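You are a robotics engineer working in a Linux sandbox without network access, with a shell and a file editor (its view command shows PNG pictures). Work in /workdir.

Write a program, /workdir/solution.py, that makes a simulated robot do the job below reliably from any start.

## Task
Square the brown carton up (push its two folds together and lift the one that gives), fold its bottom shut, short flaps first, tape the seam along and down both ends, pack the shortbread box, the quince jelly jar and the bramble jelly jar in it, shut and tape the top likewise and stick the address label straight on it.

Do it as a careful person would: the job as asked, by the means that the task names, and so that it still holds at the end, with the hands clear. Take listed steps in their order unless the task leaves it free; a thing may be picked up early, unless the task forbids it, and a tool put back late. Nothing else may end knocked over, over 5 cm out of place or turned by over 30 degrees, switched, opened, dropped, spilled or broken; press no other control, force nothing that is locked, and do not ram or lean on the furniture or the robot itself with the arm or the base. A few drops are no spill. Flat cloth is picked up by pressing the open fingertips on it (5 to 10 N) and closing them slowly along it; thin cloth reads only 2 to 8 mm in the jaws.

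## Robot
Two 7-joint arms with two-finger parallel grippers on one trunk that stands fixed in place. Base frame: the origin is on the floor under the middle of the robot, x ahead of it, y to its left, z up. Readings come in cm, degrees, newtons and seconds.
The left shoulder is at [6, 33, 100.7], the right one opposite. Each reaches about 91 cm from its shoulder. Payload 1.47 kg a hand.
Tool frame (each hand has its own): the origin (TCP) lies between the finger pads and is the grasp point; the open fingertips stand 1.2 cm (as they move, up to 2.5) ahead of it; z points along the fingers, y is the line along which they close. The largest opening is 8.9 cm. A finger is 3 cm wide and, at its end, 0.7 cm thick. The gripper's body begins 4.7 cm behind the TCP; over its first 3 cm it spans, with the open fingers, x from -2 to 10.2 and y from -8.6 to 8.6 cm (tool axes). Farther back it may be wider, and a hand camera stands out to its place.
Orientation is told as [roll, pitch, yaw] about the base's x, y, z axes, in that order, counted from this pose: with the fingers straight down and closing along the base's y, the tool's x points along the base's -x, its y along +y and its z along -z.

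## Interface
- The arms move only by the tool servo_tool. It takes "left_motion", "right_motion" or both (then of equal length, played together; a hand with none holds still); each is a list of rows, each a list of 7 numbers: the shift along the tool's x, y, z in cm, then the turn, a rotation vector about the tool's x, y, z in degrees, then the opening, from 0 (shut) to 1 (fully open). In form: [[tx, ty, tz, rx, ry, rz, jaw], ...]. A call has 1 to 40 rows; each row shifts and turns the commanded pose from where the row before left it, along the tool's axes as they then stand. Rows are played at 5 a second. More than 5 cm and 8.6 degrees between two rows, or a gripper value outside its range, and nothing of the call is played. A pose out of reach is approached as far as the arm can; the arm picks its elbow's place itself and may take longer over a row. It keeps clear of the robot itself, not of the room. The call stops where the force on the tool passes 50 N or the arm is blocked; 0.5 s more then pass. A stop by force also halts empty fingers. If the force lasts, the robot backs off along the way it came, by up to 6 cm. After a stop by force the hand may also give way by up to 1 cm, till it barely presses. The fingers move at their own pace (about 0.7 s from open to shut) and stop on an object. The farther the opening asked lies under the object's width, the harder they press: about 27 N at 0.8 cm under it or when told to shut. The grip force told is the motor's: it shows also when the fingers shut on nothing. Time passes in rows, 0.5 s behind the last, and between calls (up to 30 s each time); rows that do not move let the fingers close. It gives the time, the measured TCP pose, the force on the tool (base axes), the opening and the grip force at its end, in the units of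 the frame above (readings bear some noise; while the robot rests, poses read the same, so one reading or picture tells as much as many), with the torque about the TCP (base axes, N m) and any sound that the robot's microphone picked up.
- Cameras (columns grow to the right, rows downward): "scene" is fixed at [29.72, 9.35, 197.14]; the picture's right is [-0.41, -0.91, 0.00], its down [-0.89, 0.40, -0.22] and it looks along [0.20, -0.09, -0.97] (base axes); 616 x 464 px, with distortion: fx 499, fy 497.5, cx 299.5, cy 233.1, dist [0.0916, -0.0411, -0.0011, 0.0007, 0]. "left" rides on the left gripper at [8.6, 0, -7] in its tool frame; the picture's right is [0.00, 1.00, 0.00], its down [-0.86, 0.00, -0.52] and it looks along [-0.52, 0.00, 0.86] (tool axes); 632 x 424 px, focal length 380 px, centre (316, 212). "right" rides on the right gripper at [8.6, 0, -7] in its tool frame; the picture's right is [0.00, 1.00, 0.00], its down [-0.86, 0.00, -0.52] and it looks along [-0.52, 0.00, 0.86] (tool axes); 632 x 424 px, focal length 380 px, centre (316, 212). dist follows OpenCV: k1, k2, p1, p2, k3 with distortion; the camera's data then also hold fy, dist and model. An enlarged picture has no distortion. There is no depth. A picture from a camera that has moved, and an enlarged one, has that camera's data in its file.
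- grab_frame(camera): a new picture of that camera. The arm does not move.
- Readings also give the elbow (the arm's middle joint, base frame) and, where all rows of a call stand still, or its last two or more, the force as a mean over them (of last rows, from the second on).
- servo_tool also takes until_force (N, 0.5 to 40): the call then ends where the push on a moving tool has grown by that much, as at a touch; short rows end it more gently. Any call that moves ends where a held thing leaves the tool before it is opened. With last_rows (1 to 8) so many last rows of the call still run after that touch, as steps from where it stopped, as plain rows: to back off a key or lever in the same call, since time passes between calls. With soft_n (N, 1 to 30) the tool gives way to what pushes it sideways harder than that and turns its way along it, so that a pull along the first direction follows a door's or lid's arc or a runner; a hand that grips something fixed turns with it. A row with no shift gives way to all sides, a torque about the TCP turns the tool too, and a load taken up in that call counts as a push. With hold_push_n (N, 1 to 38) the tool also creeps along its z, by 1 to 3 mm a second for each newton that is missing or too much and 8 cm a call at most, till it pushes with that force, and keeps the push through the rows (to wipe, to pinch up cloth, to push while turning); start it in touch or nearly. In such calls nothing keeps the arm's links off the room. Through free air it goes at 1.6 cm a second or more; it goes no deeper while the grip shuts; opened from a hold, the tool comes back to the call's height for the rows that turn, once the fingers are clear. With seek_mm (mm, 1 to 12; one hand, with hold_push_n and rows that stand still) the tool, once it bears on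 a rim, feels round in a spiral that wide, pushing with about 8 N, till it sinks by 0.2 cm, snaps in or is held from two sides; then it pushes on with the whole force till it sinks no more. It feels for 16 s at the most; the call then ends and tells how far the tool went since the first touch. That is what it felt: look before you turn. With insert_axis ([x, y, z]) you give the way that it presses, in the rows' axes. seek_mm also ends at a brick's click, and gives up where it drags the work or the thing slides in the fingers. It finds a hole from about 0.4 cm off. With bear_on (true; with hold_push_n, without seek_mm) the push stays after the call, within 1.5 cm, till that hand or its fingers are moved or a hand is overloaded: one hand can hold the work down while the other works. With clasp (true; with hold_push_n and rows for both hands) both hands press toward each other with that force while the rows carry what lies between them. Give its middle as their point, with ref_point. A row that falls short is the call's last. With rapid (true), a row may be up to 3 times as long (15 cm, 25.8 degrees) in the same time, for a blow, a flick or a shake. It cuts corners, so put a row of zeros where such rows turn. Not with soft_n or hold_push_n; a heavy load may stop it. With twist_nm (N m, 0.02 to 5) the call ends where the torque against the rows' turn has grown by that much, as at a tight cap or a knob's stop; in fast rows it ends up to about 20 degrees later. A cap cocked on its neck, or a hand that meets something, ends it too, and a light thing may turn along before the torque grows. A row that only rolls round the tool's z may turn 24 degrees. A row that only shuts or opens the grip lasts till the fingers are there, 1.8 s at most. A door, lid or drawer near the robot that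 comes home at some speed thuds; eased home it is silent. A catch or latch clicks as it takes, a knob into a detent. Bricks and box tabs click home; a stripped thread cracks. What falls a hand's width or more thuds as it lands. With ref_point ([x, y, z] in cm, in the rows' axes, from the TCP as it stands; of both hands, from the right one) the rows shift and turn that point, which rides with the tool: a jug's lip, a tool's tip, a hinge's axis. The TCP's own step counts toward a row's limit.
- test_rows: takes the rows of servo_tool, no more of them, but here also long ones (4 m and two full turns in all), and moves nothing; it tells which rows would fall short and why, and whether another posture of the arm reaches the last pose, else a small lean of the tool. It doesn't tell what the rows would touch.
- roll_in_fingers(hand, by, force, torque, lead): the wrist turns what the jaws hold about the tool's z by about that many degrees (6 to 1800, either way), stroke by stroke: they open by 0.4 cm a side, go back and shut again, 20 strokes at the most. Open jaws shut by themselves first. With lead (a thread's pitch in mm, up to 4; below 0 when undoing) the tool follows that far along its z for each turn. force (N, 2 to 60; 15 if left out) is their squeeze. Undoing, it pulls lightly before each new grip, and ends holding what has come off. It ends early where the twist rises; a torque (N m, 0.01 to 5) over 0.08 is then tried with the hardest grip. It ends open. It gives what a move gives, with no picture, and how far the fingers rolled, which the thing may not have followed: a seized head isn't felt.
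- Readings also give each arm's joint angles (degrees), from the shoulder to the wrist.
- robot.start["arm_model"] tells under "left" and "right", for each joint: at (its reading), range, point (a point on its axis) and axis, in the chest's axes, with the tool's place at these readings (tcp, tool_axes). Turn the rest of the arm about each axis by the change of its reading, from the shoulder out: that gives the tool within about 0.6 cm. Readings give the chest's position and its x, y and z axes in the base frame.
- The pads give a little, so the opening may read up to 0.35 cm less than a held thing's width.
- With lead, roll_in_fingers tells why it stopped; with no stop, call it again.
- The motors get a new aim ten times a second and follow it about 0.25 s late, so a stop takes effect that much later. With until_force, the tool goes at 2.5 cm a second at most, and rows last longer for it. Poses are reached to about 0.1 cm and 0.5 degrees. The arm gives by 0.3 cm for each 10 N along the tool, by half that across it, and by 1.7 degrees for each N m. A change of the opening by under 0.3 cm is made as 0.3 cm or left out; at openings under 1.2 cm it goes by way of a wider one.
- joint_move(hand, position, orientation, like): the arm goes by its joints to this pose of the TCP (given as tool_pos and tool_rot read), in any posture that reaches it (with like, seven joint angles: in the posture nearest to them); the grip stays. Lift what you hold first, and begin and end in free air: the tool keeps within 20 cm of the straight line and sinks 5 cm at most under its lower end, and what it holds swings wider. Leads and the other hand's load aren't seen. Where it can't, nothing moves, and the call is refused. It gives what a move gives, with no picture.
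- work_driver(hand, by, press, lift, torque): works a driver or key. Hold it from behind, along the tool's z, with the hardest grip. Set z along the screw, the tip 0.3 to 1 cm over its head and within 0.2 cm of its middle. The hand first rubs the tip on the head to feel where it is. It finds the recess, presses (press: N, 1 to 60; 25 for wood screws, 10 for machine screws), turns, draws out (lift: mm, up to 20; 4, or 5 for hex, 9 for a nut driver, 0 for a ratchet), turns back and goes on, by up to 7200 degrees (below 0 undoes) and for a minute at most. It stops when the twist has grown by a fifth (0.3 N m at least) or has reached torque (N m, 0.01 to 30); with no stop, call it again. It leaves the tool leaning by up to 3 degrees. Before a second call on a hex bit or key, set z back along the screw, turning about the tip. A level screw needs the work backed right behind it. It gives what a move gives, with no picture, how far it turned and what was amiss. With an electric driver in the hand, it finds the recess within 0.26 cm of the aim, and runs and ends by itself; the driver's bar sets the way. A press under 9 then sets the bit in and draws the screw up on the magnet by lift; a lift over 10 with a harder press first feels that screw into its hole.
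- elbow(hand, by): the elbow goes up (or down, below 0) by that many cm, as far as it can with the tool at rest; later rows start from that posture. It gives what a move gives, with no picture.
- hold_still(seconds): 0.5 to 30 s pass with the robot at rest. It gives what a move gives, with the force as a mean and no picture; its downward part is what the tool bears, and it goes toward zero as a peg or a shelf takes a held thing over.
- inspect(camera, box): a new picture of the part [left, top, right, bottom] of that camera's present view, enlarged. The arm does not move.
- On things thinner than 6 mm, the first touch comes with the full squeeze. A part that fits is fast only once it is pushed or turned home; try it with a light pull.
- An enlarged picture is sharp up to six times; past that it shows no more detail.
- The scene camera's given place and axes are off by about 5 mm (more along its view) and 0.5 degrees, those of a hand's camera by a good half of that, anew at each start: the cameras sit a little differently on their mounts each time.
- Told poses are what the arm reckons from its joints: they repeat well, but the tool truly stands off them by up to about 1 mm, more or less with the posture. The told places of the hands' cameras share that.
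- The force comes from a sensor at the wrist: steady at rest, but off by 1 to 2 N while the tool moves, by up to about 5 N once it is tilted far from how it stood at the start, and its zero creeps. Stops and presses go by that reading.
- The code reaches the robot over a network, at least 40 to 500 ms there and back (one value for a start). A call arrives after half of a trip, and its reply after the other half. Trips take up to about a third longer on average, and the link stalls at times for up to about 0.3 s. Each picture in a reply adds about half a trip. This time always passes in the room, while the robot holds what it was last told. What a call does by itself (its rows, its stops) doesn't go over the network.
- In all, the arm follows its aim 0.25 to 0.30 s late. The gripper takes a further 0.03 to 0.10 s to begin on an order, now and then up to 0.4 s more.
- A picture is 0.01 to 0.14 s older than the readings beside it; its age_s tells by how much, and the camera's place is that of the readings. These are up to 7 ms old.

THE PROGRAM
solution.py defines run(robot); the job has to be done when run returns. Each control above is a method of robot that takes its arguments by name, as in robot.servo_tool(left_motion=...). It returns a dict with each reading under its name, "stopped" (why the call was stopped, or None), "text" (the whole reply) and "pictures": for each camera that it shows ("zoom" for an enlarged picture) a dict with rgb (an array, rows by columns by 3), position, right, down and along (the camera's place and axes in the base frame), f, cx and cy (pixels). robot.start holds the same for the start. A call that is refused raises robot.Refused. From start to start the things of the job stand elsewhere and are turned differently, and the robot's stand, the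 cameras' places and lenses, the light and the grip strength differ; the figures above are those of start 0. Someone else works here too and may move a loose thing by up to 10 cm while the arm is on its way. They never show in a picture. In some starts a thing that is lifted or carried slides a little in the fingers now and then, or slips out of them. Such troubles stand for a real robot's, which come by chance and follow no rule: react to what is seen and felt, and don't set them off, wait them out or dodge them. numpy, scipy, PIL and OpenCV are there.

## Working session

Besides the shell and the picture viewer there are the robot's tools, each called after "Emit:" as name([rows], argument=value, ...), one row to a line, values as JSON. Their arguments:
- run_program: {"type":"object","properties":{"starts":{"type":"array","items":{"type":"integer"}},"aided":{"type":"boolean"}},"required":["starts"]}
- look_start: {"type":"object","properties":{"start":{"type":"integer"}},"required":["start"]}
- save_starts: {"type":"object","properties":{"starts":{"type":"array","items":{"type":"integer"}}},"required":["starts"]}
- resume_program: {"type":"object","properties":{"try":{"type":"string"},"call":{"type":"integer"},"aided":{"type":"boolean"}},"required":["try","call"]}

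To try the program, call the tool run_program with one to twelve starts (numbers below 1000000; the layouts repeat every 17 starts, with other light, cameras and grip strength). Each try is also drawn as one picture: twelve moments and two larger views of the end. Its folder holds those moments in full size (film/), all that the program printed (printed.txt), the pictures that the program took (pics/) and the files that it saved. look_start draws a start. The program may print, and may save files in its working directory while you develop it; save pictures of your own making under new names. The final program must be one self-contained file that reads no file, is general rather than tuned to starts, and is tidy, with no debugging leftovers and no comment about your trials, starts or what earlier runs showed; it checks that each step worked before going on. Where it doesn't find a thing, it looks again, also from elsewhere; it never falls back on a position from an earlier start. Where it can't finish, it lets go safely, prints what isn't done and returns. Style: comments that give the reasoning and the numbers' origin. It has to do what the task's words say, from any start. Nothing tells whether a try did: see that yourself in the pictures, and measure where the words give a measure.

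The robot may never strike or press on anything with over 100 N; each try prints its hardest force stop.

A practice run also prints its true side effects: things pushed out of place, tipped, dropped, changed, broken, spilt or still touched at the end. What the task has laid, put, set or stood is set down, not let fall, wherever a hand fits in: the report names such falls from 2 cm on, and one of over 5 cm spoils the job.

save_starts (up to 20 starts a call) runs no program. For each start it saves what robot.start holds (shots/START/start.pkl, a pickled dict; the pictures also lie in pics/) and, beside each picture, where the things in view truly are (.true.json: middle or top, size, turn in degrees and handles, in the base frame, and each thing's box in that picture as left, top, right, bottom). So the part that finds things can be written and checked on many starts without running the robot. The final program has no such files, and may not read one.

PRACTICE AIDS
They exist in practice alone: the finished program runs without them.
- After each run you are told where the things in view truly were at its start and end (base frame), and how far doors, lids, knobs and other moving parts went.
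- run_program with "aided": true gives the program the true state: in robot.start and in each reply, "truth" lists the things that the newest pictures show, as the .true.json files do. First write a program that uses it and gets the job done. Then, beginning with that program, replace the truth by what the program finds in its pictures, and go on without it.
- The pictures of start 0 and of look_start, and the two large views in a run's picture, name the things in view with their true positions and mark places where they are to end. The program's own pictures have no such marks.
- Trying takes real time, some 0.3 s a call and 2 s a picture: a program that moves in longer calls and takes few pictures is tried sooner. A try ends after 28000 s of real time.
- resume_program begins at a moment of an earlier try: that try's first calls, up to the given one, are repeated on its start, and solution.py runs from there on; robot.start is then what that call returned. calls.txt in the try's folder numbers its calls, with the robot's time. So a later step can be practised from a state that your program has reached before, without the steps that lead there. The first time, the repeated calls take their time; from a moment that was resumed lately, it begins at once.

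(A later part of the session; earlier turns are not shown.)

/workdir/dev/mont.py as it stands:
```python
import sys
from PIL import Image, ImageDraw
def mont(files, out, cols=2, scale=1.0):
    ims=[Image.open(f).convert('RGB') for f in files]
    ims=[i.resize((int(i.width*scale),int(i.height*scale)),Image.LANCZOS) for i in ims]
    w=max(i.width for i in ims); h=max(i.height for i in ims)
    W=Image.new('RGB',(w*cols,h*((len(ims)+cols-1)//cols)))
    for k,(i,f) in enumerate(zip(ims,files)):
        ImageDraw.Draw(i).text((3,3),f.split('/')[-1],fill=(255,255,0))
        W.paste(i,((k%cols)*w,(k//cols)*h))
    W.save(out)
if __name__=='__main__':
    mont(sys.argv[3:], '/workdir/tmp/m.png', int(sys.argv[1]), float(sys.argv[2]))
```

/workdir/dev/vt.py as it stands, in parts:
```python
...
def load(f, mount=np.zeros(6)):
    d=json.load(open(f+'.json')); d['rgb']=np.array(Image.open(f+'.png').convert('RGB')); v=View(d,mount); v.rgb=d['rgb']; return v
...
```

Emit:
run_program(starts=[26,28,29,33,34,0], aided=true)

```text
start 26: the program ran to its end; ended at 1353 s after 645 calls; force stops 0; side effects: none; picture: runs/084_start26/film.png
truly, at the start (base frame, cm): brown carton middle [63.1, 8.6, 74.2], turned -84.0 degrees; shortbread box middle [75.5, 30.1, 76.2], turned -141.0 degrees; brown carton inside top [59.2, 8.2, 80.3], turned -84.0 degrees; quince jelly jar middle [63.8, 24.5, 77.0], turned -90.0 degrees; bramble jelly jar middle [60.6, 37.9, 77.0], turned -154.0 degrees; address label middle [65.4, -40.3, 81.5], turned -126.0 degrees; brown carton back bottom flap middle [56.8, -4.1, 75.0], turned to 0.0 degrees (shut 90.0, open 0.0); brown carton front bottom flap middle [55.5, 7.8, 74.2], turned to 0.0 degrees (shut 90.0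, open 0.0); brown carton back wall middle [64.4, -3.3, 75.0], turned to 178.0 degrees (shut 90.0, open 0.0); brown carton left bottom flap middle [55.5, 12.4, 74.8], turned to 0.0 degrees (shut 90.0, open 0.0); brown carton left wall middle [62.7, 13.1, 74.8], turned to 2.0 degrees (shut 90.0, open 0.0); brown carton back top flap middle [72.0, -2.5, 75.0], turned to 0.0 degrees (shut 90.0, open 0.0); brown carton front top flap middle [70.7, 9.4, 74.2], turned to 0.0 degrees (shut 90.0, open 0.0); red tape gun middle [71.9, -23.8, 76.9], turned 5.0 degrees; brown carton left top flap middle [69.9, 13.8, 74.8], turned to 0.0 degrees (shut 90.0, open 0.0)
truly, at the end (base frame, cm): brown carton middle [67.8, 4.4, 78.7], turned -90.0 degrees; address label middle [58.6, 4.3, 83.5], turned 0.0 degrees; brown carton left top flap middle [61.6, 12.0, 82.9], turned to 89.7 degrees (shut 90.0, open 0.0); brown carton left wall middle [61.6, 15.1, 78.7], turned to 89.7 degrees (shut 90.0, open 0.0); label stand middle [67.6, -41.9, 77.7], turned -126.0 degrees; brown carton back top flap middle [58.5, 4.4, 83.3], turned to 90.1 degrees (shut 90.0, open 0.0); red tape gun middle [71.9, -24.1, 76.9], turned 4.0 degrees; brown carton front top flap middle [64.7, 4.4, 83.3], turned to 90.1 degrees (shut 90.0, open 0.0); brown carton right top flap middle [61.6, -3.2, 82.9], turned to 89.7 degrees (shut 90.0, open 0.0); brown carton right wall middle [61.6, -6.3, 78.7], turned to 89.7 degrees (shut 90.0, open 0.0); brown carton back wall middle [55.4, 4.4, 78.7], turned to 90.3 degrees (shut 90.0, open 0.0)
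truly, parts that move: brown carton back bottom flap turns from 90 (shut) to 0 (open) degrees: 0 at the start, 0 to 91.6 on the way, 90 at the end; brown carton front bottom flap turns from 90 (shut) to 0 (open) degrees: 0 at the start, 0 to 90.5 on the way, 90 at the end; brown carton back wall turns from 90 (shut) to 0 (open) degrees: 178 at the start, 45 to 178 on the way, 90.3 at the end; brown carton left bottom flap turns from 90 (shut) to 0 (open) degrees: 0 at the start, 0 to 114 on the way, 89.6 at the end; brown carton left wall turns from 90 (shut) to 0 (open) degrees: 2 at the start, 2 to 135 on the way, 89.7 at the end; brown carton back top flap turns from 90 (shut) to 0 (open) degrees: 0 at the start, -6.4 to 90.4 on the way, 90.1 at the end; brown carton front top flap turns from 90 (shut) to 0 (open) degrees: 0 at the start, -0.8 to 91.9 on the way, 90.1 at the end; brown carton left top flap turns from 90 (shut) to 0 (open) degrees: 0 at the start, -3.1 to 114.3 on the way, 89.7 at the end
The carton is packed, taped and labelled.

start 28: the program ran to its end; ended at 631 s after 242 calls; force stops 0; side effects: none; picture: runs/084_start28/film.png
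truly, at the start (base frame, cm): brown carton middle [63.3, 10.5, 74.2], turned -78.0 degrees; shortbread box middle [75.7, 28.1, 76.2], turned -73.0 degrees; brown carton inside top [59.4, 9.7, 80.3], turned -78.0 degrees; quince jelly jar middle [62.1, 31.0, 77.0], turned -106.0 degrees; bramble jelly jar middle [61.1, 40.5, 77.0], turned 42.0 degrees; address label middle [59.4, -41.9, 81.5], turned -114.0 degrees; brown carton back bottom flap middle [58.3, -2.8, 75.0], turned to 0.0 degrees (shut 90.0, open 0.0); brown carton front bottom flap middle [55.8, 8.9, 74.2], turned to 0.0 degrees (shut 90.0, open 0.0); brown carton back wall middle [65.7, -1.3, 75.0], turned to 178.0 degrees (shut 90.0, open 0.0); brown carton left bottom flap middle [55.3, 13.4, 74.8], turned to 0.0 degrees (shut 90.0, open 0.0); brown carton left wall middle [62.4, 14.9, 74.8], turned to 2.0 degrees (shut 90.0, open 0.0); brown carton back top flap middle [73.2, 0.3, 75.0], turned to 0.0 degrees (shut 90.0, open 0.0); red tape gun middle [71.9, -23.8, 76.9], turned 5.0 degrees; brown carton front top flap middle [70.8, 12.0, 74.2], turned to 0.0 degrees (shut 90.0, open 0.0); brown carton left top flap middle [69.5, 16.4, 74.8], turned to 0.0 degrees (shut 90.0, open 0.0)
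truly, at the end (base frame, cm): brown carton middle [56.4, -2.1, 84.8], turned -59.0 degrees; shortbread box middle [75.7, 28.1, 76.2], turned -73.0 degrees; brown carton inside top [61.6, 1.2, 88.8], turned -59.0 degrees; quince jelly jar middle [69.5, 37.9, 77.0], turned -106.0 degrees; bramble jelly jar middle [61.1, 40.5, 77.0], turned 42.0 degrees; address label middle [59.4, -41.9, 81.5], turned -114.0 degrees; brown carton left bottom flap middle [57.6, 7.7, 89.1], turned to 86.2 degrees (shut 90.0, open 0.0); brown carton left wall middle [56.1, 10.3, 84.6], turned to 90.0 degrees (shut 90.0, open 0.0); label stand middle [61.9, -43.0, 77.7], turned -114.0 degrees; brown carton right bottom flap middle [65.5, -5.3, 89.4], turned to 86.1 degrees (shut 90.0, open 0.0); brown carton back bottom flap middle [64.8, 3.3, 91.4], turned to 49.4 degrees (shut 90.0, open 0.0); brown carton right wall middle [67.2, -8.0, 85.0], turned to 90.0 degrees (shut 90.0, open 0.0); brown carton front bottom flap middle [58.2, -0.8, 91.4], turned to 48.3 degrees (shut 90.0, open 0.0); brown carton left top flap middle [56.2, 10.2, 77.4], turned to 0.0 degrees (shut 90.0, open 0.0); brown carton back wall middle [66.9, 4.4, 84.8], turned to 90.0 degrees (shut 90.0, open 0.0); brown carton right top flap middle [67.2, -8.0, 77.8], turned to 1.2 degrees (shut 90.0, open 0.0)
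truly, parts that move: brown carton back bottom flap turns from 90 (shut) to 0 (open) degrees: 0 at the start, 0 to 91.3 on the way, 49.4 at the end; brown carton front bottom flap turns from 90 (shut) to 0 (open) degrees: 0 at the start, 0 to 90.5 on the way, 48.3 at the end; brown carton back wall turns from 90 (shut) to 0 (open) degrees: 178 at the start, 45 to 178 on the way, 90 at the end; brown carton left bottom flap turns from 90 (shut) to 0 (open) degrees: 0 at the start, 0 to 114 on the way, 86.2 at the end; brown carton left wall turns from 90 (shut) to 0 (open) degrees: 2 at the start, 2 to 135 on the way, 90 at the end; brown carton back top flap turns from 90 (shut) to 0 (open) degrees: 0 at the start, -4.4 to 1.9 on the way, 1.2 at the end; brown carton front top flap turns from 90 (shut) to 0 (open) degrees: 0 at the start, -0.3 to 5.3 on the way, -0.3 at the end; brown carton left top flap turns from 90 (shut) to 0 (open) degrees: 0 at the start, 0 to 0 on the way, 0 at the end
Stopped, since the tape gun is not to be seen. Not done: taping the bottom, packing, folding the top, taping the top, sticking the label on.

start 29: the program ran to its end; ended at 1492 s after 663 calls; force stops 0; side effects: none; picture: runs/084_start29/film.png
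truly, at the start (base frame, cm): brown carton middle [63.1, 5.5, 74.2], turned -93.0 degrees; shortbread box middle [80.2, 31.0, 76.2], turned -96.0 degrees; brown carton inside top [59.1, 5.7, 80.3], turned -93.0 degrees; quince jelly jar middle [64.6, 27.2, 77.0], turned -2.0 degrees; bramble jelly jar middle [59.7, 41.1, 77.0], turned 84.0 degrees; address label middle [76.6, -40.1, 81.5], turned -84.0 degrees; brown carton back bottom flap middle [54.7, -6.1, 75.0], turned to 0.0 degrees (shut 90.0, open 0.0); brown carton back wall middle [62.3, -6.5, 75.0], turned to 178.0 degrees (shut 90.0, open 0.0); brown carton front bottom flap middle [55.4, 5.9, 74.2], turned to 0.0 degrees (shut 90.0, open 0.0); brown carton left bottom flap middle [56.1, 10.4, 74.8], turned to 0.0 degrees (shut 90.0, open 0.0); brown carton back top flap middle [70.0, -7.0, 75.0], turned to 0.0 degrees (shut 90.0, open 0.0); brown carton left wall middle [63.3, 10.0, 74.8], turned to 2.0 degrees (shut 90.0, open 0.0); red tape gun middle [71.9, -23.8, 76.9], turned 5.0 degrees; brown carton front top flap middle [70.7, 5.0, 74.2], turned to 0.0 degrees (shut 90.0, open 0.0); brown carton left top flap middle [70.6, 9.5, 74.8], turned to 0.0 degrees (shut 90.0, open 0.0)
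truly, at the end (base frame, cm): brown carton middle [67.8, 4.9, 78.7], turned -90.0 degrees; address label middle [58.7, 4.4, 83.5], turned 0.0 degrees; brown carton left top flap middle [61.6, 12.5, 82.9], turned to 89.7 degrees (shut 90.0, open 0.0); brown carton left wall middle [61.6, 15.5, 78.7], turned to 89.6 degrees (shut 90.0, open 0.0); brown carton back top flap middle [58.5, 4.8, 83.3], turned to 90.1 degrees (shut 90.0, open 0.0); red tape gun middle [71.4, -22.6, 76.9], turned 5.0 degrees; brown carton front top flap middle [64.7, 4.9, 83.3], turned to 90.1 degrees (shut 90.0, open 0.0); brown carton right top flap middle [61.6, -2.8, 82.9], turned to 89.7 degrees (shut 90.0, open 0.0); brown carton right wall middle [61.6, -5.8, 78.7], turned to 89.6 degrees (shut 90.0, open 0.0); brown carton back wall middle [55.4, 4.8, 78.7], turned to 90.4 degrees (shut 90.0, open 0.0); label stand middle [79.3, -39.8, 77.7], turned -84.0 degrees
truly, parts that move: brown carton back bottom flap turns from 90 (shut) to 0 (open) degrees: 0 at the start, 0 to 91.5 on the way, 90 at the end; brown carton back wall turns from 90 (shut) to 0 (open) degrees: 178 at the start, 45 to 178 on the way, 90.4 at the end; brown carton front bottom flap turns from 90 (shut) to 0 (open) degrees: 0 at the start, 0 to 90.5 on the way, 90 at the end; brown carton left bottom flap turns from 90 (shut) to 0 (open) degrees: 0 at the start, 0 to 114.3 on the way, 89.6 at the end; brown carton back top flap turns from 90 (shut) to 0 (open) degrees: 0 at the start, -4.3 to 90.5 on the way, 90.1 at the end; brown carton left wall turns from 90 (shut) to 0 (open) degrees: 2 at the start, 2 to 135 on the way, 89.6 at the end; brown carton front top flap turns from 90 (shut) to 0 (open) degrees: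 0 at the start, 0 to 91.9 on the way, 90.1 at the end; brown carton left top flap turns from 90 (shut) to 0 (open) degrees: 0 at the start, -2.2 to 114.3 on the way, 89.7 at the end
The carton is packed, taped and labelled.

start 33: the program ran to its end; ended at 1700 s after 694 calls; force stops 0; side effects: none; picture: runs/084_start33/film.png
truly, at the start (base frame, cm): shortbread box middle [64.9, 14.6, 76.2], turned -12.0 degrees; brown carton inside top [60.5, -12.8, 80.3], turned -119.0 degrees; quince jelly jar middle [68.5, 5.4, 77.0], turned -150.0 degrees; bramble jelly jar middle [69.6, 27.0, 77.0], turned -109.0 degrees; address label middle [59.7, -60.7, 81.5], turned -87.0 degrees; brown carton back bottom flap middle [51.5, -21.4, 75.0], turned to 0.0 degrees (shut 90.0, open 0.0); brown carton back wall middle [58.1, -25.2, 75.0], turned to 178.0 degrees (shut 90.0, open 0.0); brown carton front bottom flap middle [57.3, -11.0, 74.2], turned to 0.0 degrees (shut 90.0, open 0.0); brown carton left bottom flap middle [59.9, -7.2, 74.8], turned to 0.0 degrees (shut 90.0, open 0.0); brown carton back top flap middle [64.7, -28.9, 75.0], turned to 0.0 degrees (shut 90.0, open 0.0); brown carton left wall middle [66.2, -10.8, 74.8], turned to 2.0 degrees (shut 90.0, open 0.0)
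truly, at the end (base frame, cm): brown carton middle [67.9, -5.0, 78.7], turned -90.0 degrees; address label middle [58.8, -5.2, 83.5], turned 0.0 degrees; brown carton right top flap middle [61.7, -12.6, 82.9], turned to 89.7 degrees (shut 90.0, open 0.0); brown carton right wall middle [61.7, -15.7, 78.7], turned to 89.8 degrees (shut 90.0, open 0.0); brown carton back top flap middle [58.6, -5.0, 83.3], turned to 90.0 degrees (shut 90.0, open 0.0); brown carton front top flap middle [64.8, -5.0, 83.3], turned to 90.0 degrees (shut 90.0, open 0.0); brown carton left top flap middle [61.7, 2.6, 82.9], turned to 89.7 degrees (shut 90.0, open 0.0); red tape gun middle [72.8, -43.8, 76.9], turned 4.0 degrees; brown carton back wall middle [55.5, -5.0, 78.7], turned to 90.2 degrees (shut 90.0, open 0.0); brown carton left wall middle [61.7, 5.7, 78.7], turned to 89.8 degrees (shut 90.0, open 0.0); label stand middle [62.4, -60.6, 77.7], turned -87.0 degrees
truly, parts that move: brown carton back bottom flap turns from 90 (shut) to 0 (open) degrees: 0 at the start, 0 to 91.5 on the way, 90 at the end; brown carton back wall turns from 90 (shut) to 0 (open) degrees: 178 at the start, 45 to 178 on the way, 90.2 at the end; brown carton front bottom flap turns from 90 (shut) to 0 (open) degrees: 0 at the start, 0 to 90.5 on the way, 90 at the end; brown carton left bottom flap turns from 90 (shut) to 0 (open) degrees: 0 at the start, 0 to 113.8 on the way, 89.6 at the end; brown carton back top flap turns from 90 (shut) to 0 (open) degrees: 0 at the start, -4.1 to 90.5 on the way, 90 at the end; brown carton left wall turns from 90 (shut) to 0 (open) degrees: 2 at the start, 2 to 135 on the way, 89.8 at the end; brown carton front top flap turns from 90 (shut) to 0 (open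) degrees: 0 at the start, -1.5 to 91.9 on the way, 90 at the end; brown carton left top flap turns from 90 (shut) to 0 (open) degrees: 0 at the start, -3 to 114 on the way, 89.7 at the end
The carton is packed, taped and labelled.

start 34: the program ran to its end; ended at 1348 s after 622 calls; force stops 0; side effects: none; picture: runs/084_start34/film.png
truly, at the start (base frame, cm): shortbread box middle [64.6, 41.2, 76.2], turned -163.0 degrees; brown carton inside top [65.5, 11.0, 80.3], turned -93.0 degrees; quince jelly jar middle [55.6, 31.9, 77.0], turned -65.0 degrees; bramble jelly jar middle [71.6, 27.9, 77.0], turned -4.0 degrees; address label middle [62.9, -43.2, 81.5], turned -75.0 degrees; brown carton right bottom flap middle [61.4, -5.4, 74.4], turned to -0.0 degrees (shut 90.0, open 0.0); brown carton back bottom flap middle [61.3, -0.9, 75.0], turned to 0.0 degrees (shut 90.0, open 0.0); brown carton back wall middle [68.9, -1.2, 75.0], turned to 178.0 degrees (shut 90.0, open 0.0); brown carton front bottom flap middle [61.8, 11.1, 74.2], turned to 0.0 degrees (shut 90.0, open 0.0); red tape gun middle [71.9, -23.8, 76.9], turned 5.0 degrees; brown carton left bottom flap middle [62.4, 15.6, 74.8], turned to 0.0 degrees (shut 90.0, open 0.0); brown carton back top flap middle [76.5, -1.5, 75.0], turned to 0.0 degrees (shut 90.0, open 0.0); label stand middle [65.5, -42.5, 77.7], turned -75.0 degrees; brown carton left wall middle [69.6, 15.3, 74.8], turned to 2.0 degrees (shut 90.0, open 0.0)
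truly, at the end (base frame, cm): brown carton middle [67.9, 4.6, 78.7], turned -90.0 degrees; address label middle [58.7, 4.4, 83.5], turned 0.0 degrees; brown carton left top flap middle [61.7, 12.2, 82.9], turned to 89.8 degrees (shut 90.0, open 0.0); brown carton left wall middle [61.6, 15.3, 78.7], turned to 89.7 degrees (shut 90.0, open 0.0); label stand middle [65.5, -42.5, 77.7], turned -75.0 degrees; brown carton back top flap middle [58.6, 4.6, 83.3], turned to 90.1 degrees (shut 90.0, open 0.0); brown carton front top flap middle [64.8, 4.6, 83.3], turned to 90.1 degrees (shut 90.0, open 0.0); red tape gun middle [72.6, -23.8, 76.9], turned 5.0 degrees; brown carton right top flap middle [61.7, -3.0, 82.9], turned to 89.8 degrees (shut 90.0, open 0.0); brown carton right wall middle [61.7, -6.1, 78.7], turned to 89.7 degrees (shut 90.0, open 0.0); brown carton back wall middle [55.5, 4.5, 78.7], turned to 90.3 degrees (shut 90.0, open 0.0)
truly, parts that move: brown carton right bottom flap turns from 90 (shut) to 0 (open) degrees: -0 at the start, -0 to 113.5 on the way, 89.6 at the end; brown carton back bottom flap turns from 90 (shut) to 0 (open) degrees: 0 at the start, 0 to 91.6 on the way, 90 at the end; brown carton back wall turns from 90 (shut) to 0 (open) degrees: 178 at the start, 45 to 178 on the way, 90.3 at the end; brown carton front bottom flap turns from 90 (shut) to 0 (open) degrees: 0 at the start, 0 to 90.5 on the way, 90 at the end; brown carton left bottom flap turns from 90 (shut) to 0 (open) degrees: 0 at the start, 0 to 114.2 on the way, 89.6 at the end; brown carton back top flap turns from 90 (shut) to 0 (open) degrees: 0 at the start, -6.1 to 90.5 on the way, 90.1 at the end; brown carton left wall turns from 90 (shut) to 0 (open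) degrees: 2 at the start, 2 to 135 on the way, 89.7 at the end; brown carton left top flap turns from 90 (shut) to 0 (open) degrees: 0 at the start, -2.7 to 114.7 on the way, 89.8 at the end
The carton is packed, taped and labelled.

start 0: the program ran to its end; ended at 1566 s after 740 calls; force stops 0; side effects: none; picture: runs/084_start0/film.png
truly, at the start (base frame, cm): brown carton middle [69.4, 10.8, 74.2], turned -93.0 degrees; shortbread box middle [64.6, 41.2, 76.2], turned -163.0 degrees; brown carton inside top [65.5, 11.0, 80.3], turned -93.0 degrees; quince jelly jar middle [55.6, 31.9, 77.0], turned -65.0 degrees; bramble jelly jar middle [71.6, 27.9, 77.0], turned -4.0 degrees; address label middle [62.9, -43.2, 81.5], turned -75.0 degrees; brown carton back bottom flap middle [61.3, -0.9, 75.0], turned to 0.0 degrees (shut 90.0, open 0.0); brown carton back wall middle [68.9, -1.2, 75.0], turned to 178.0 degrees (shut 90.0, open 0.0); brown carton front bottom flap middle [61.8, 11.1, 74.2], turned to 0.0 degrees (shut 90.0, open 0.0); brown carton left bottom flap middle [62.4, 15.6, 74.8], turned to 0.0 degrees (shut 90.0, open 0.0); red tape gun middle [71.9, -23.8, 76.9], turned 5.0 degrees; brown carton back top flap middle [76.5, -1.5, 75.0], turned to 0.0 degrees (shut 90.0, open 0.0)
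truly, at the end (base frame, cm): brown carton middle [67.8, 4.9, 78.7], turned -90.0 degrees; address label middle [58.8, 4.6, 83.5], turned 0.0 degrees; brown carton left top flap middle [61.6, 12.5, 82.9], turned to 89.7 degrees (shut 90.0, open 0.0); brown carton left wall middle [61.6, 15.6, 78.7], turned to 89.7 degrees (shut 90.0, open 0.0); label stand middle [65.5, -42.5, 77.7], turned -75.0 degrees; brown carton back top flap middle [58.5, 4.9, 83.3], turned to 90.1 degrees (shut 90.0, open 0.0); brown carton front top flap middle [64.7, 4.9, 83.3], turned to 90.1 degrees (shut 90.0, open 0.0); red tape gun middle [72.3, -23.6, 76.9], turned 5.0 degrees; brown carton right top flap middle [61.6, -2.7, 82.9], turned to 89.7 degrees (shut 90.0, open 0.0); brown carton right wall middle [61.6, -5.8, 78.7], turned to 89.7 degrees (shut 90.0, open 0.0); brown carton back wall middle [55.4, 4.9, 78.7], turned to 90.3 degrees (shut 90.0, open 0.0)
truly, parts that move: brown carton back bottom flap turns from 90 (shut) to 0 (open) degrees: 0 at the start, 0 to 91.3 on the way, 90 at the end; brown carton back wall turns from 90 (shut) to 0 (open) degrees: 178 at the start, 45 to 178 on the way, 90.3 at the end; brown carton front bottom flap turns from 90 (shut) to 0 (open) degrees: 0 at the start, 0 to 90.5 on the way, 90 at the end; brown carton left bottom flap turns from 90 (shut) to 0 (open) degrees: 0 at the start, 0 to 114 on the way, 89.6 at the end; brown carton back top flap turns from 90 (shut) to 0 (open) degrees: 0 at the start, -4.3 to 90.4 on the way, 90.1 at the end; brown carton left wall turns from 90 (shut) to 0 (open) degrees: 2 at the start, 2 to 135 on the way, 89.7 at the end; brown carton left top flap turns from 90 (shut) to 0 (open) degrees: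 0 at the start, -3.1 to 113.8 on the way, 89.7 at the end; brown carton front top flap turns from 90 (shut) to 0 (open) degrees: 0 at the start, -0.3 to 91.8 on the way, 90.1 at the end
The carton is packed, taped and labelled.
```

```bash
cd /workdir; src/sm 084; src/lg 084:28 "" | tail -60 | cut -c1-210
```

```text
0 (L0) 740 calls {'park': 2, 'place_flat': 1} | s3@213 out of reach; s3 snap; s4@314 the fingers missed the shortbread box [take:1053]; s6@499 the tape did not take [run_tape:1523]; s6@595 out of reach; s6 snap
26 (L9) 645 calls {'park': 2, 'place_flat': 1} | s0@23 the fingers missed the quince jelly jar [take:1053]; s3@227 out of reach; s3 snap; s6@504 out of reach; s6 snap
28 (L11) 242 calls {'park': 2, 'place_flat': 1, 'tumble': 1, 'fold_short_flaps': 1, 'fold_long_flaps': 1} | s3@182 the tape gun sits askew in the fingers [pick_gun:1428]; s3@204 the right hand lost what it held [note:495]; s3@242 the tape gun is not to be seen [overviews:741]
29 (L12) 663 calls {'park': 4, 'place_flat': 1} | s3@226 out of reach; s3 snap; s4@379 the fingers missed the bramble jelly jar [take:1053]; s6@523 out of reach; s6 snap
33 (L16) 694 calls {'park': 4, 'place_flat': 1} | s3@225 out of reach; s3 snap; s4@352 something was in the way [approach:561]; s4@380 the quince jelly jar does not go into its place [pack:1117]; s6 snap+rip; s6 snap+rip; s6@554 out of reach; s6 snap
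34 (L0) 622 calls {'park': 2, 'place_flat': 1} | s3@213 out of reach; s3 snap; s6@485 out of reach; s6 snap+rip; s6 snap
   FIT card lv10.6 [90, 0, 86] -> [61.17, 4.35] -89.3 [89.0, 1.0, 90.0, 50.0, 91.0, 1.0, -0.0, 1.0, 0.0] m0.63
   FIT card lv10.6 [90, 50, 86] -> [61.18, 4.36] -89.4 [89.0, 52.0, 86.0, 50.0, 85.0, 1.0, -0.0, 0.0, 1.0] m0.53
   FIT card lv10.6 [90, 0, 0] -> [60.88, 4.87] -88.6 [89.0, 0.0, -4.0, -1.0, -2.0, 1.0, -0.0, 0.0, 0.0] m0.35
   FIT card lv10.6 [90, 0, 50] -> [60.88, 4.85] -88.6 [89.0, 0.0, 50.0, -2.0, 50.0, 1.0, 0.0, 0.0, -0.0] m0.37
   FIT card lv10.6 [90, 0, 86] -> [60.75, 4.85] -88.6 [89.0, 4.0, 84.0, 56.0, 86.0, 2.0, 0.0, 0.0, -0.0] m0.76
   FIT card lv10.6 [90, 50, 86] -> [60.75, 4.84] -88.6 [89.0, 51.0, 86.0, 55.0, 86.0, 2.0, 0.0, 0.0, -0.0] m0.90
   TRUE [54.6, 4.8, 84.6] -89.0 90 bbf=52 bw=91 fbf=49 lbf=87 lw=89 rbf=87 rw=89
===== 3 taping the bottom call 152
   FIT card lv10.6 [90, 50, 86] -> [60.74, 4.84] -88.6 [89.0, 51.0, 86.0, 53.0, 86.0, 2.0, 0.0, 0.0, -0.0] m0.90
   FIT card lv10.6 [90, 90, 90] -> [60.82, 4.87] -88.6 [89.0, 90.0, 90.0, 90.0, 90.0, 1.0, -0.0, 0.0, 0.0] m0.84
   FIT card lv10.6 [90, 0, 0] -> [60.88, 4.87] -88.6 [89.0, 0.0, -4.0, -1.0, -2.0, 1.0, -0.0, 0.0, 0.0] m0.35
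   FIT card lv10.6 [90, 0, 50] -> [60.88, 4.85] -88.6 [89.0, 0.0, 50.0, -2.0, 50.0, 1.0, 0.0, 0.0, -0.0] m0.37
   FIT card lv10.6 [90, 0, 86] -> [60.75, 4.85] -88.6 [89.0, 4.0, 84.0, 56.0, 86.0, 2.0, 0.0, 0.0, -0.0] m0.76
   FIT card lv10.6 [90, 50, 86] -> [60.74, 4.84] -88.6 [89.0, 51.0, 86.0, 53.0, 86.0, 2.0, 0.0, 0.0, -0.0] m0.90
   TRUE [54.6, 4.8, 84.6] -89.0 90 bbf=52 bw=91 fbf=49 lbf=87 lw=89 rbf=87 rw=89
   FIT card lv10.6 [90, 0, 0] -> [60.88, 4.87] -88.6 [89.0, 0.0, -4.0, -1.0, -2.0, 1.0, -0.0, 0.0, 0.0] m0.35
   FIT card lv10.6 [90, 0, 50] -> [60.88, 4.85] -88.6 [89.0, 0.0, 50.0, -2.0, 50.0, 1.0, 0.0, 0.0, -0.0] m0.37
   FIT card lv10.6 [90, 0, 86] -> [60.75, 4.85] -88.6 [89.0, 4.0, 84.0, 56.0, 86.0, 2.0, 0.0, 0.0, -0.0] m0.76
   FIT card lv10.6 [90, 50, 86] -> [60.74, 4.84] -88.6 [89.0, 51.0, 86.0, 53.0, 86.0, 2.0, 0.0, 0.0, -0.0] m0.90
   FIT card lv10.6 [90, 50, 86] -> [60.74, 4.84] -88.6 [89.0, 51.0, 86.0, 53.0, 86.0, 2.0, 0.0, 0.0, -0.0] m0.90
   FIT card lv10.6 [90, 90, 90] -> [60.82, 4.87] -88.6 [89.0, 90.0, 90.0, 90.0, 90.0, 1.0, -0.0, 0.0, 0.0] m0.84
   FIT card lv10.6 [90, 50, 86] -> [61.54, 0.74] -58.4 [90.0, 53.0, 86.0, 51.0, 89.0, 1.0, 1.0, 0.0, 0.0] m0.92
   FIT card lv10.6 [90, 90, 90] -> [61.58, 0.75] -58.4 [90.0, 90.0, 90.0, 90.0, 90.0, 1.0, 1.0, 0.0, -0.0] m0.84
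   TRUE [56.3, -2.5, 84.6] -58.0 90 bbf=50 bw=90 fbf=49 lbf=86 lw=90 rbf=86 rw=90
   FIT red lv5.0 [] -> [62.68, -26.43] 5.0 [] m1.00
!!  Setback the tape gun sits askew in the fingers ['attempt:817', 'get_ready:1604', 'pick_gun:1428']
   FIT card lv10.6 [90, 0, 0] -> [61.68, 0.73] -58.2 [89.0, 9.0, -2.0, 0.0, 28.0, -0.0, 1.0, 0.0, -1.0] m0.44
   FIT card lv10.6 [90, 0, 50] -> [61.64, 0.77] -58.2 [90.0, 10.0, 48.0, 0.0, 46.0, 0.0, 0.0, 0.0, -0.0] m0.46
   FIT card lv10.6 [90, 0, 86] -> [61.56, 0.75] -58.5 [90.0, 11.0, 86.0, 51.0, 89.0, 1.0, 1.0, 1.0, 0.0] m0.79
   FIT card lv10.6 [90, 50, 86] -> [61.54, 0.75] -58.4 [90.0, 53.0, 86.0, 51.0, 88.0, 1.0, 1.0, 1.0, 0.0] m0.92
   TRUE [56.3, -2.5, 84.6] -58.0 90 bbf=50 bw=90 fbf=49 lbf=86 lw=90 rbf=86 rw=90
   FIT card lv10.6 [90, 0, 0] -> [61.68, 0.73] -58.2 [89.0, 9.0, -2.0, 0.0, 28.0, -0.0, 1.0, 0.0, -1.0] m0.44
   FIT card lv10.6 [90, 0, 50] -> [61.64, 0.77] -58.2 [90.0, 10.0, 48.0, 0.0, 46.0, 0.0, 0.0, 0.0, -0.0] m0.46
   FIT card lv10.6 [90, 0, 86] -> [61.56, 0.75] -58.5 [90.0, 11.0, 86.0, 51.0, 89.0, 1.0, 1.0, 1.0, 0.0] m0.79
   FIT card lv10.6 [90, 50, 86] -> [61.54, 0.75] -58.4 [90.0, 53.0, 86.0, 51.0, 88.0, 1.0, 1.0, 1.0, 0.0] m0.92
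   FIT card lv10.6 [90, 50, 86] -> [61.54, 0.75] -58.4 [90.0, 53.0, 86.0, 51.0, 88.0, 1.0, 1.0, 1.0, 0.0] m0.92
   FIT card lv10.6 [90, 90, 90] -> [61.57, 0.77] -58.4 [90.0, 90.0, 90.0, 89.0, 90.0, 1.0, 1.0, 0.0, 0.0] m0.84
   FIT red lv5.0 [] -> [62.86, -26.54] 4.6 [] m0.98
!!  Dropped the right hand lost what it held ['pick_gun:1425', 'go:553', 'move:530', 'note:495']
   FIT card lv10.6 [90, 0, 0] -> [60.35, 3.38] -50.1 [89.0, 1.0, 0.0, 5.0, 26.0, 0.0, 0.0, 0.0, -0.0] m0.40
   FIT card lv10.6 [90, 0, 50] -> [60.34, 3.39] -50.1 [89.0, 2.0, 50.0, 5.0, 46.0, 0.0, 0.0, 0.0, 0.0] m0.45
   FIT card lv10.6 [90, 0, 86] -> [60.36, 3.39] -50.2 [89.0, 24.0, 85.0, 51.0, 85.0, 0.0, 0.0, 1.0, -0.0] m0.79
   FIT card lv10.6 [90, 50, 86] -> [60.34, 3.36] -50.2 [90.0, 52.0, 85.0, 51.0, 85.0, 1.0, -0.0, 0.0, -0.0] m0.90
   TRUE [55.5, -0.5, 84.6] -50.0 90 bbf=50 bw=90 fbf=49 lbf=86 lw=90 rbf=86 rw=90
   FIT card lv10.6 [90, 0, 0] -> [60.35, 3.38] -50.1 [89.0, 1.0, 0.0, 5.0, 26.0, 0.0, 0.0, 0.0, -0.0] m0.40
   FIT card lv10.6 [90, 0, 50] -> [60.34, 3.38] -50.0 [89.0, 4.0, 50.0, 5.0, 47.0, 0.0, 0.0, 0.0, 0.0] m0.46
   FIT card lv10.6 [90, 0, 86] -> [60.35, 3.39] -50.2 [89.0, 25.0, 85.0, 51.0, 85.0, 0.0, 0.0, 1.0, -0.0] m0.80
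   FIT card lv10.6 [90, 50, 86] -> [60.34, 3.36] -50.2 [90.0, 52.0, 85.0, 51.0, 85.0, 1.0, -0.0, 0.0, -0.0] m0.90
   FIT card lv10.6 [90, 50, 86] -> [60.34, 3.36] -50.2 [90.0, 52.0, 85.0, 51.0, 85.0, 1.0, -0.0, 0.0, -0.0] m0.90
   FIT card lv10.6 [90, 90, 90] -> [60.34, 3.39] -50.2 [89.0, 90.0, 90.0, 90.0, 90.0, 1.0, 0.0, 0.0, 0.0] m0.80
   FIT card lv10.6 [90, 50, 86] -> [61.74, 1.12] -58.3 [90.0, 47.0, 82.0, 50.0, 90.0, 0.0, 0.0, 1.0, 1.0] m0.90
   FIT card lv10.6 [90, 90, 90] -> [61.78, 1.13] -58.2 [90.0, 88.0, 90.0, 88.0, 90.0, -0.0, 0.0, 1.0, 1.0] m0.80
   TRUE [56.4, -2.1, 84.8] -59.0 90 bbf=49 bw=90 fbf=48 lbf=86 lw=90 rbf=86 rw=90
   FIT red lv5.0 [] -> [59.57, -16.61] 8.2 [] m0.16
   FIT red lv5.0 [] -> [77.31, 0.27] -125.4 [] m0.40
   FIT red lv5.0 [] -> [57.0, -68.0] -156.0 [] m0.00
   FIT red lv5.0 [] -> [77.37, 0.31] -126.0 [] m0.28
   FIT red lv5.0 [] -> [77.38, 0.2] -125.9 [] m0.66
!!  Failed the tape gun is not to be seen ['pick_gun:1413', 'find_gun:1405', 'search:744', 'overviews:741']
===== end 242
```

View /workdir/runs/084_start28/film.png

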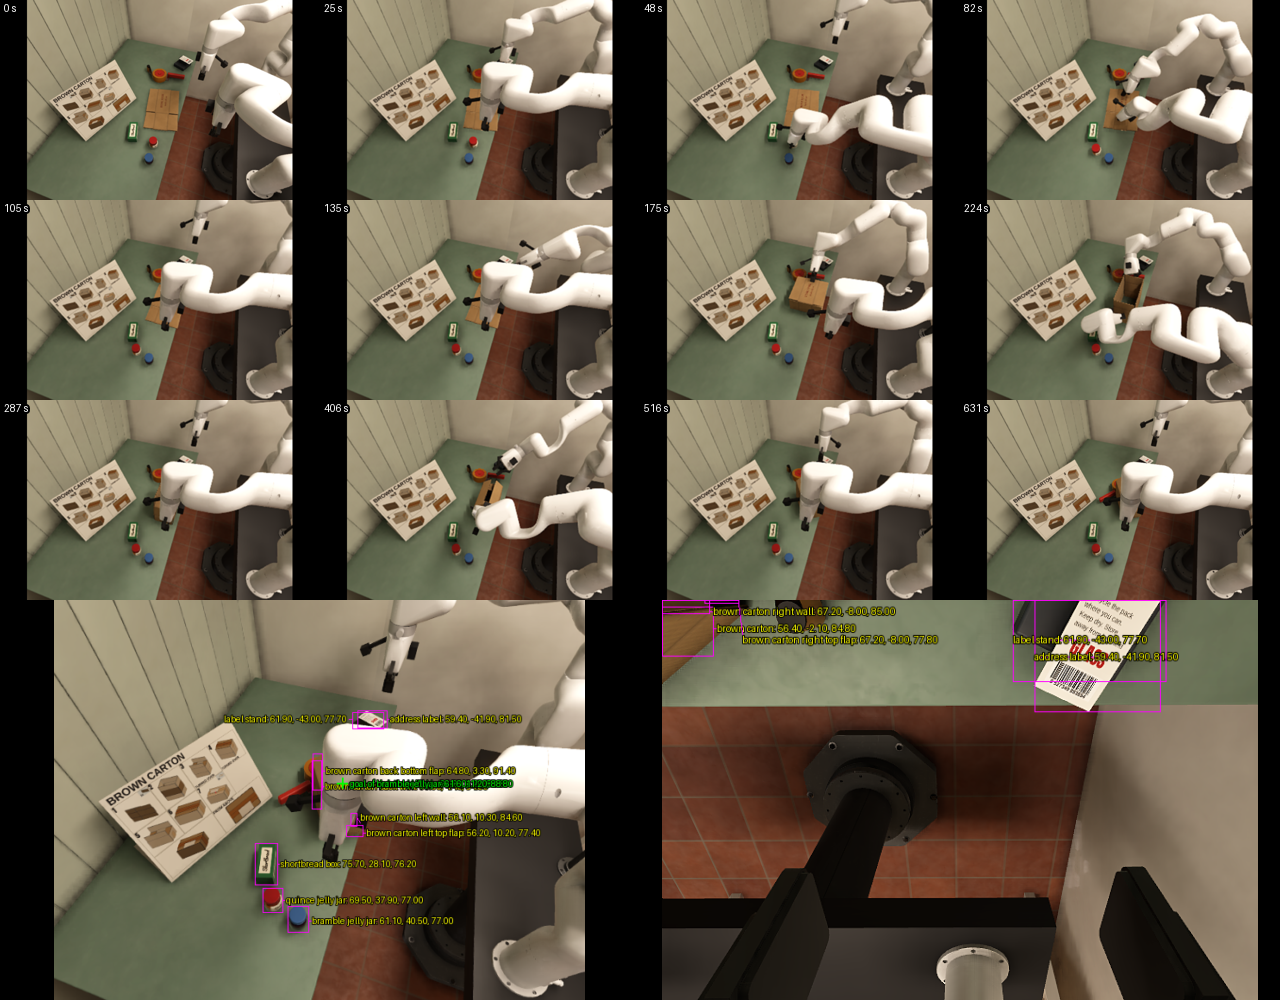

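```bash
cd /workdir; src/lg 084:28 174 208 | cut -c1-200; ls runs/084_start28 | tail -20 | tr '\n' ' '
```

```text
174 [444] find_gun:1403 R 61.6,-26.6,97.1 F 0,0,0 w8.9
175 PIC v175_right find_gun:1404
   FIT red lv5.0 [] -> [62.68, -26.43] 5.0 [] m1.00
176 [447] pick_gun:1417 R 65.4,-26.2,84.0 F -0,0,-0 w5.3
177 [450] pick_gun:1418 R 65.4,-26.3,77.0 F 0,0,0 w5.3
178 [452] pick_gun:1419 R 65.4,-26.2,77.0 F -2,-0,4 w2.2
179 PIC v179_right see_handle:1434
   HANDLE [138.55, 8.7] [-6.7, 1.8, 0.1, 2.7, -0.0, 0.2]
180 [462] pick_gun:1425 R 67.9,-21.5,98.7 F -0,1,-4 w2.2
181 [464] pick_gun:1425 R 65.9,-22.6,106.0 F -0,1,-4 w2.2
182 PIC v182_right see_handle:1434
   HANDLE [151.65, 8.09] [-6.9, 1.8, 0.8, 2.5, -0.0, -0.1]
!!  Setback the tape gun sits askew in the fingers ['attempt:817', 'get_ready:1604', 'pick_gun:1428']
183 [466] stand_aside:729 L 48.0,50.8,111.0 F -0,-0,1 w8.8
184 [476] return_gun:1451 R 62.7,-24.2,87.2 F -1,0,0 w2.2
185 [478] return_gun:1451 R 65.4,-26.0,78.2 F -1,1,-2 w2.2
186 [480] return_gun:1452 R 65.5,-26.2,77.1 F 1,0,0 w2.2 stopped in row 6 (right hand): the force on the tool changed by as much as was asked; the commanded pose now lies on the row's line, as far alo
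187 [482] return_gun:1454 R 65.4,-26.2,77.1 F 0,0,0 w5.3
188 [484] return_gun:1455 R 65.4,-26.1,99.1 F 0,0,0 w5.3
189 [488] return_gun:1456 R 55.0,-31.0,106.0 F 0,0,0 w5.3
190 [490] withdraw:842 L 55.0,30.9,106.0 F -0,0,1 w8.8
191 [492] see_carton:759 L 44.3,13.8,109.7 F 1,-1,1 w8.8
192 PIC v192_left see_carton:759
193 [496] see_carton:759 L 55.0,31.1,106.0 F -0,0,1 w8.8
194 [498] see_carton:759 R 44.3,-12.3,109.6 F 0,1,0 w5.3
195 [500] see_carton:759 R 44.2,-12.4,109.6 F 0,0,0 w8.9
196 PIC v196_right see_carton:759
197 [504] see_carton:759 R 55.0,-30.9,106.0 F 0,0,0 w8.9
   FIT card lv10.6 [90, 0, 0] -> [61.68, 0.73] -58.2 [89.0, 9.0, -2.0, 0.0, 28.0, -0.0, 1.0, 0.0, -1.0] m0.44
   FIT card lv10.6 [90, 0, 50] -> [61.64, 0.77] -58.2 [90.0, 10.0, 48.0, 0.0, 46.0, 0.0, 0.0, 0.0, -0.0] m0.46
   FIT card lv10.6 [90, 0, 86] -> [61.56, 0.75] -58.5 [90.0, 11.0, 86.0, 51.0, 89.0, 1.0, 1.0, 1.0, 0.0] m0.79
   FIT card lv10.6 [90, 50, 86] -> [61.54, 0.75] -58.4 [90.0, 53.0, 86.0, 51.0, 88.0, 1.0, 1.0, 1.0, 0.0] m0.92
   TRUE [56.3, -2.5, 84.6] -58.0 90 bbf=50 bw=90 fbf=49 lbf=86 lw=90 rbf=86 rw=90
   FIT card lv10.6 [90, 0, 0] -> [61.68, 0.73] -58.2 [89.0, 9.0, -2.0, 0.0, 28.0, -0.0, 1.0, 0.0, -1.0] m0.44
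   FIT card lv10.6 [90, 0, 50] -> [61.64, 0.77] -58.2 [90.0, 10.0, 48.0, 0.0, 46.0, 0.0, 0.0, 0.0, -0.0] m0.46
   FIT card lv10.6 [90, 0, 86] -> [61.56, 0.75] -58.5 [90.0, 11.0, 86.0, 51.0, 89.0, 1.0, 1.0, 1.0, 0.0] m0.79
   FIT card lv10.6 [90, 50, 86] -> [61.54, 0.75] -58.4 [90.0, 53.0, 86.0, 51.0, 88.0, 1.0, 1.0, 1.0, 0.0] m0.92
   FIT card lv10.6 [90, 50, 86] -> [61.54, 0.75] -58.4 [90.0, 53.0, 86.0, 51.0, 88.0, 1.0, 1.0, 1.0, 0.0] m0.92
   FIT card lv10.6 [90, 90, 90] -> [61.57, 0.77] -58.4 [90.0, 90.0, 90.0, 89.0, 90.0, 1.0, 1.0, 0.0, 0.0] m0.84
198 [516] find_gun:1403 R 61.5,-26.5,97.1 F 0,0,0 w8.9
199 PIC v199_right find_gun:1404
   FIT red lv5.0 [] -> [62.86, -26.54] 4.6 [] m0.98
200 [519] pick_gun:1417 R 65.6,-26.4,84.2 F 0,0,0 w5.3
201 [523] pick_gun:1418 R 65.6,-26.4,77.1 F -0,0,0 w5.3
202 [525] pick_gun:1419 R 65.6,-26.4,77.2 F 0,1,0 w2.2
203 PIC v203_right see_handle:1434
   HANDLE [134.75, 8.7] [-6.7, 1.7, 0.3, 2.7, -0.0, 0.3]
204 [532] pick_gun:1425 R 69.8,-13.6,95.8 F -0,0,0 w0.0 stopped in row 29 (right hand): the held thing left the tool
!!  Dropped the right hand lost what it held ['pick_gun:1425', 'go:553', 'move:530', 'note:495']
205 [534] withdraw:837 R 67.8,-15.9,102.0 F 0,0,0 w0.0
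206 [538] withdraw:842 R 55.0,-31.0,106.0 F 0,0,0 w0.0
207 [540] see_carton:759 L 44.2,13.9,109.6 F 0,-0,-0 w8.8
208 PIC v208_left see_carton:759
v203_right.json v203_right.png v208_left.json v208_left.png v212_right.json v212_right.png v223_left.json v223_left.png v227_right.json v227_right.png v230_right.json v230_right.png v232_right.json v232_right.png v235_right.json v235_right.png v238_right.json v238_right.png v241_right.json v241_right.png 
```

```bash
cd /workdir; for f in runs/0[6-8]*/log.txt; do grep -H -B1 "!!  Dropped" $f | grep -v "!!" | sed 's/ j [-0-9,]*//' | cut -c1-150; done; echo; for f in runs/0[6-8]*/log.txt; do grep -H "askew\|did not take" $f | cut -c1-100; done; cat src/x3.py; ls runs | tail -50 | tr '\n' ' '
```

```text
runs/066_start2/log.txt-   HELD 16 shortbread box [4.1, -0.6, 4.9] tilt 0 [60.9, 39.8, 76.2] -88.0
runs/068_start2/log.txt-   HELD 249 address label [0.6, -15.1, 13.6] tilt 0 [65.9, -41.1, 81.5] -65.0
runs/071_start2/log.txt-   HELD 256 red tape gun [-10.8, -1.4, 7.2, -4.3, -6.7, 11.8] tilt 0 [66.2, -27.5, 76.9] 28.0
runs/074_start2/log.txt-187 [403] pick_gun:1276 R 65.9,-22.6,106.2 F 0,0,0 w0.0 stopped in row 2 (right hand): the held thing left the tool
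runs/075_start2/log.txt-186 [402] pick_gun:1275 R 69.6,-20.9,98.3 F 0,0,0 w0.0 stopped in row 11 (right hand): the held thing left the tool
runs/080_start21/log.txt-322 [762] pack:1003 L 73.3,37.9,90.3 F -0,0,1 w3.8 stopped in row 4 (left hand): the held thing left the tool
runs/081_start28/log.txt-361 [894] pack:1006 L 61.0,39.1,98.2 F 0,0,1 w3.2 heard: thud stopped in row 8 (left hand): the held thing left the tool
runs/083_start31/log.txt-57 [113] tip:1875 L 58.5,18.6,92.0 F -1,0,-0 w2.9 stopped in row 4 (left hand): the held thing left the tool
runs/084_start28/log.txt-204 [532] pick_gun:1425 R 69.8,-13.6,95.8 F -0,0,0 w0.0 stopped in row 29 (right hand): the held thing left the tool

runs/079_start3/log.txt:!!  Setback the tape did not take ['achieve:793', 'action:1490', 'run_tape:1
runs/079_start3/log.txt:!!  Setback the tape did not take ['achieve:793', 'action:1490', 'run_tape:1
runs/079_start3/log.txt:!!  Setback the tape did not take ['achieve:793', 'action:1490', 'run_tape:1
runs/079_start3/log.txt:!!  Failed the tape did not take ['g:1740', '<lambda>:1652', 'tape:1497', 'a
runs/080_start21/log.txt:!!  Setback the tape gun sits askew in the fingers ['attempt:805', 'get_rea
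runs/080_start21/log.txt:!!  Setback the tape gun sits askew in the fingers ['attempt:805', 'get_rea
runs/080_start25/log.txt:!!  Setback the tape did not take ['achieve:793', 'action:1491', 'run_tape:
runs/080_start33/log.txt:!!  Setback the tape gun sits askew in the fingers ['attempt:805', 'get_rea
runs/081_start33/log.txt:!!  Setback the tape gun sits askew in the fingers ['attempt:805', 'get_rea
runs/084_start0/log.txt:!!  Setback the tape did not take ['achieve:805', 'action:1607', 'run_tape:1
runs/084_start28/log.txt:!!  Setback the tape gun sits askew in the fingers ['attempt:817', 'get_rea
# pick up a fallen gun, then go on with taping
_st = Job.steps
def steps(self):
    st = _st(self); self.gun_home = self.gun
    def f():
        self.attempt(lambda: (self.pick_gun(), self.return_gun()))
    return [('x', f)] + st
Job.steps = steps
068_start14 068_start16 068_start2 068_start3 069_start0 069_start100 069_start101 069_start102 069_start103 069_start104 069_start105 069_start106 069_start107 069_start108 069_start109 069_start2 070_start2 071_start2 072_start17 073_start2 074_start2 075_start2 076_start2 077_start5 078_start3 079_start3 080_start18 080_start21 080_start23 080_start24 080_start25 080_start31 080_start32 080_start33 081_start24 081_start26 081_start27 081_start28 081_start29 081_start30 081_start32 081_start33 082_start31 083_start31 084_start0 084_start26 084_start28 084_start29 084_start33 084_start34 
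```

```bash
cd /workdir; python dev/mont.py 2 0.8 runs/084_start28/v230_right.png runs/084_start28/v232_right.png runs/084_start28/v238_right.png runs/084_start28/v241_right.png; python -c "
import json;t=json.load(open('runs/084_start28/v241_right.json'))['truth']
for x in t:
    if 'gun' in x['name']: print(x)"
```

```text
(no output)
```

View /workdir/tmp/m.png

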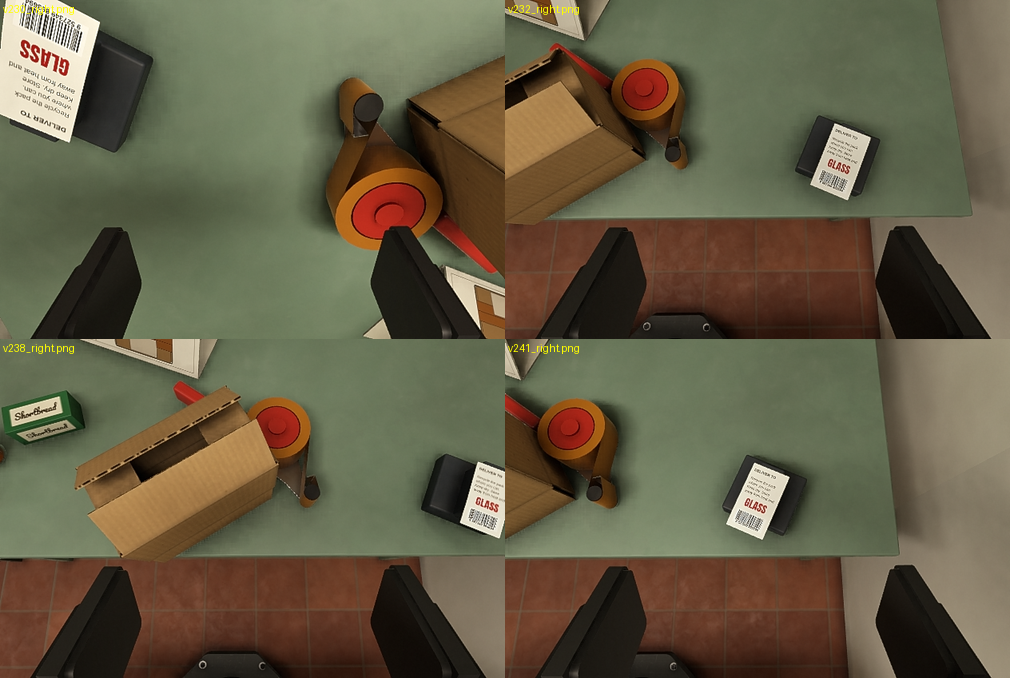

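```bash
cd /workdir; python - <<'EOF'
import json,glob
for f in sorted(glob.glob('runs/0[6-8]*/v*.json')):
    t=json.load(open(f)).get('truth') or []
    for x in t:
        if x['name']=='red tape gun' and x['centre'][2]<84 and (x.get('tilt',0)>20):
            print(f,x['centre'],x['yaw'],x['tilt'],x['handles'],x.get('size'))
EOF
ls runs | head -70 | tr '\n' ' '
```

```text
runs/068_start2/v253_left.json [70.4, -29.7, 78.6] 30.0 90 [[62.5, -34.1, 75.8]] [30.7, 12.5, 5.8]
runs/068_start2/v268_left.json [70.4, -29.7, 78.6] 30.0 90 [[62.5, -34.1, 75.8]] [30.7, 12.5, 5.8]
runs/068_start2/v275_left.json [70.4, -29.7, 78.6] 30.0 90 [[62.5, -34.1, 75.8]] [30.7, 12.5, 5.8]
runs/068_start2/v289_left.json [70.4, -29.7, 78.6] 30.0 90 [[62.5, -34.1, 75.8]] [30.7, 12.5, 5.8]
runs/068_start2/v297_right.json [70.4, -29.7, 78.6] 30.0 90 [[62.5, -34.1, 75.8]] [30.7, 12.5, 5.8]
runs/068_start2/v300_right.json [70.4, -29.7, 78.6] 30.0 90 [[62.5, -34.1, 75.8]] [30.7, 12.5, 5.8]
runs/076_start2/v158_right.json [63.1, -32.2, 80.5] 115.0 90 [[66.9, -40.6, 82.8]] [30.7, 12.5, 5.8]
runs/076_start2/v160_right.json [63.1, -32.2, 80.5] 115.0 90 [[66.9, -40.6, 82.8]] [30.7, 12.5, 5.8]
runs/076_start2/v163_right.json [63.1, -32.2, 80.5] 115.0 90 [[66.9, -40.6, 82.8]] [30.7, 12.5, 5.8]
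runs/076_start2/v169_right.json [63.1, -32.2, 80.5] 115.0 90 [[66.9, -40.6, 82.8]] [30.7, 12.5, 5.8]
002_start0 003_start0 004_start0 005_start0 006_start0 007_start0 008_start0 009_start0 010_start0 011_start0 012_start0 013_start0 014_start0 015_start0 016_start0 017_start0 018_start17 019_start17 020_start17 021_start17 022_start17 023_start17 024_start17 025_start17 026_start17 027_start17 028_start17 029_start17 030_start17 031_start17 032_start17 033_start17 034_start17 035_start17 036_start17 037_start17 038_start17 039_start17 040_start17 041_start17 042_start17 043_start17 044_start17 045_start17 046_start17 047_start17 048_start17 049_start17 050_start17 051_start17 052_start17 053_start34 053_start51 053_start68 053_start85 054_start17 055_start17 056_start17 057_start17 058_start17 059_start12 059_start17 059_start5 059_start7 060_start17 061_start17 062_start17 063_start17 064_start17 065_start17 
```

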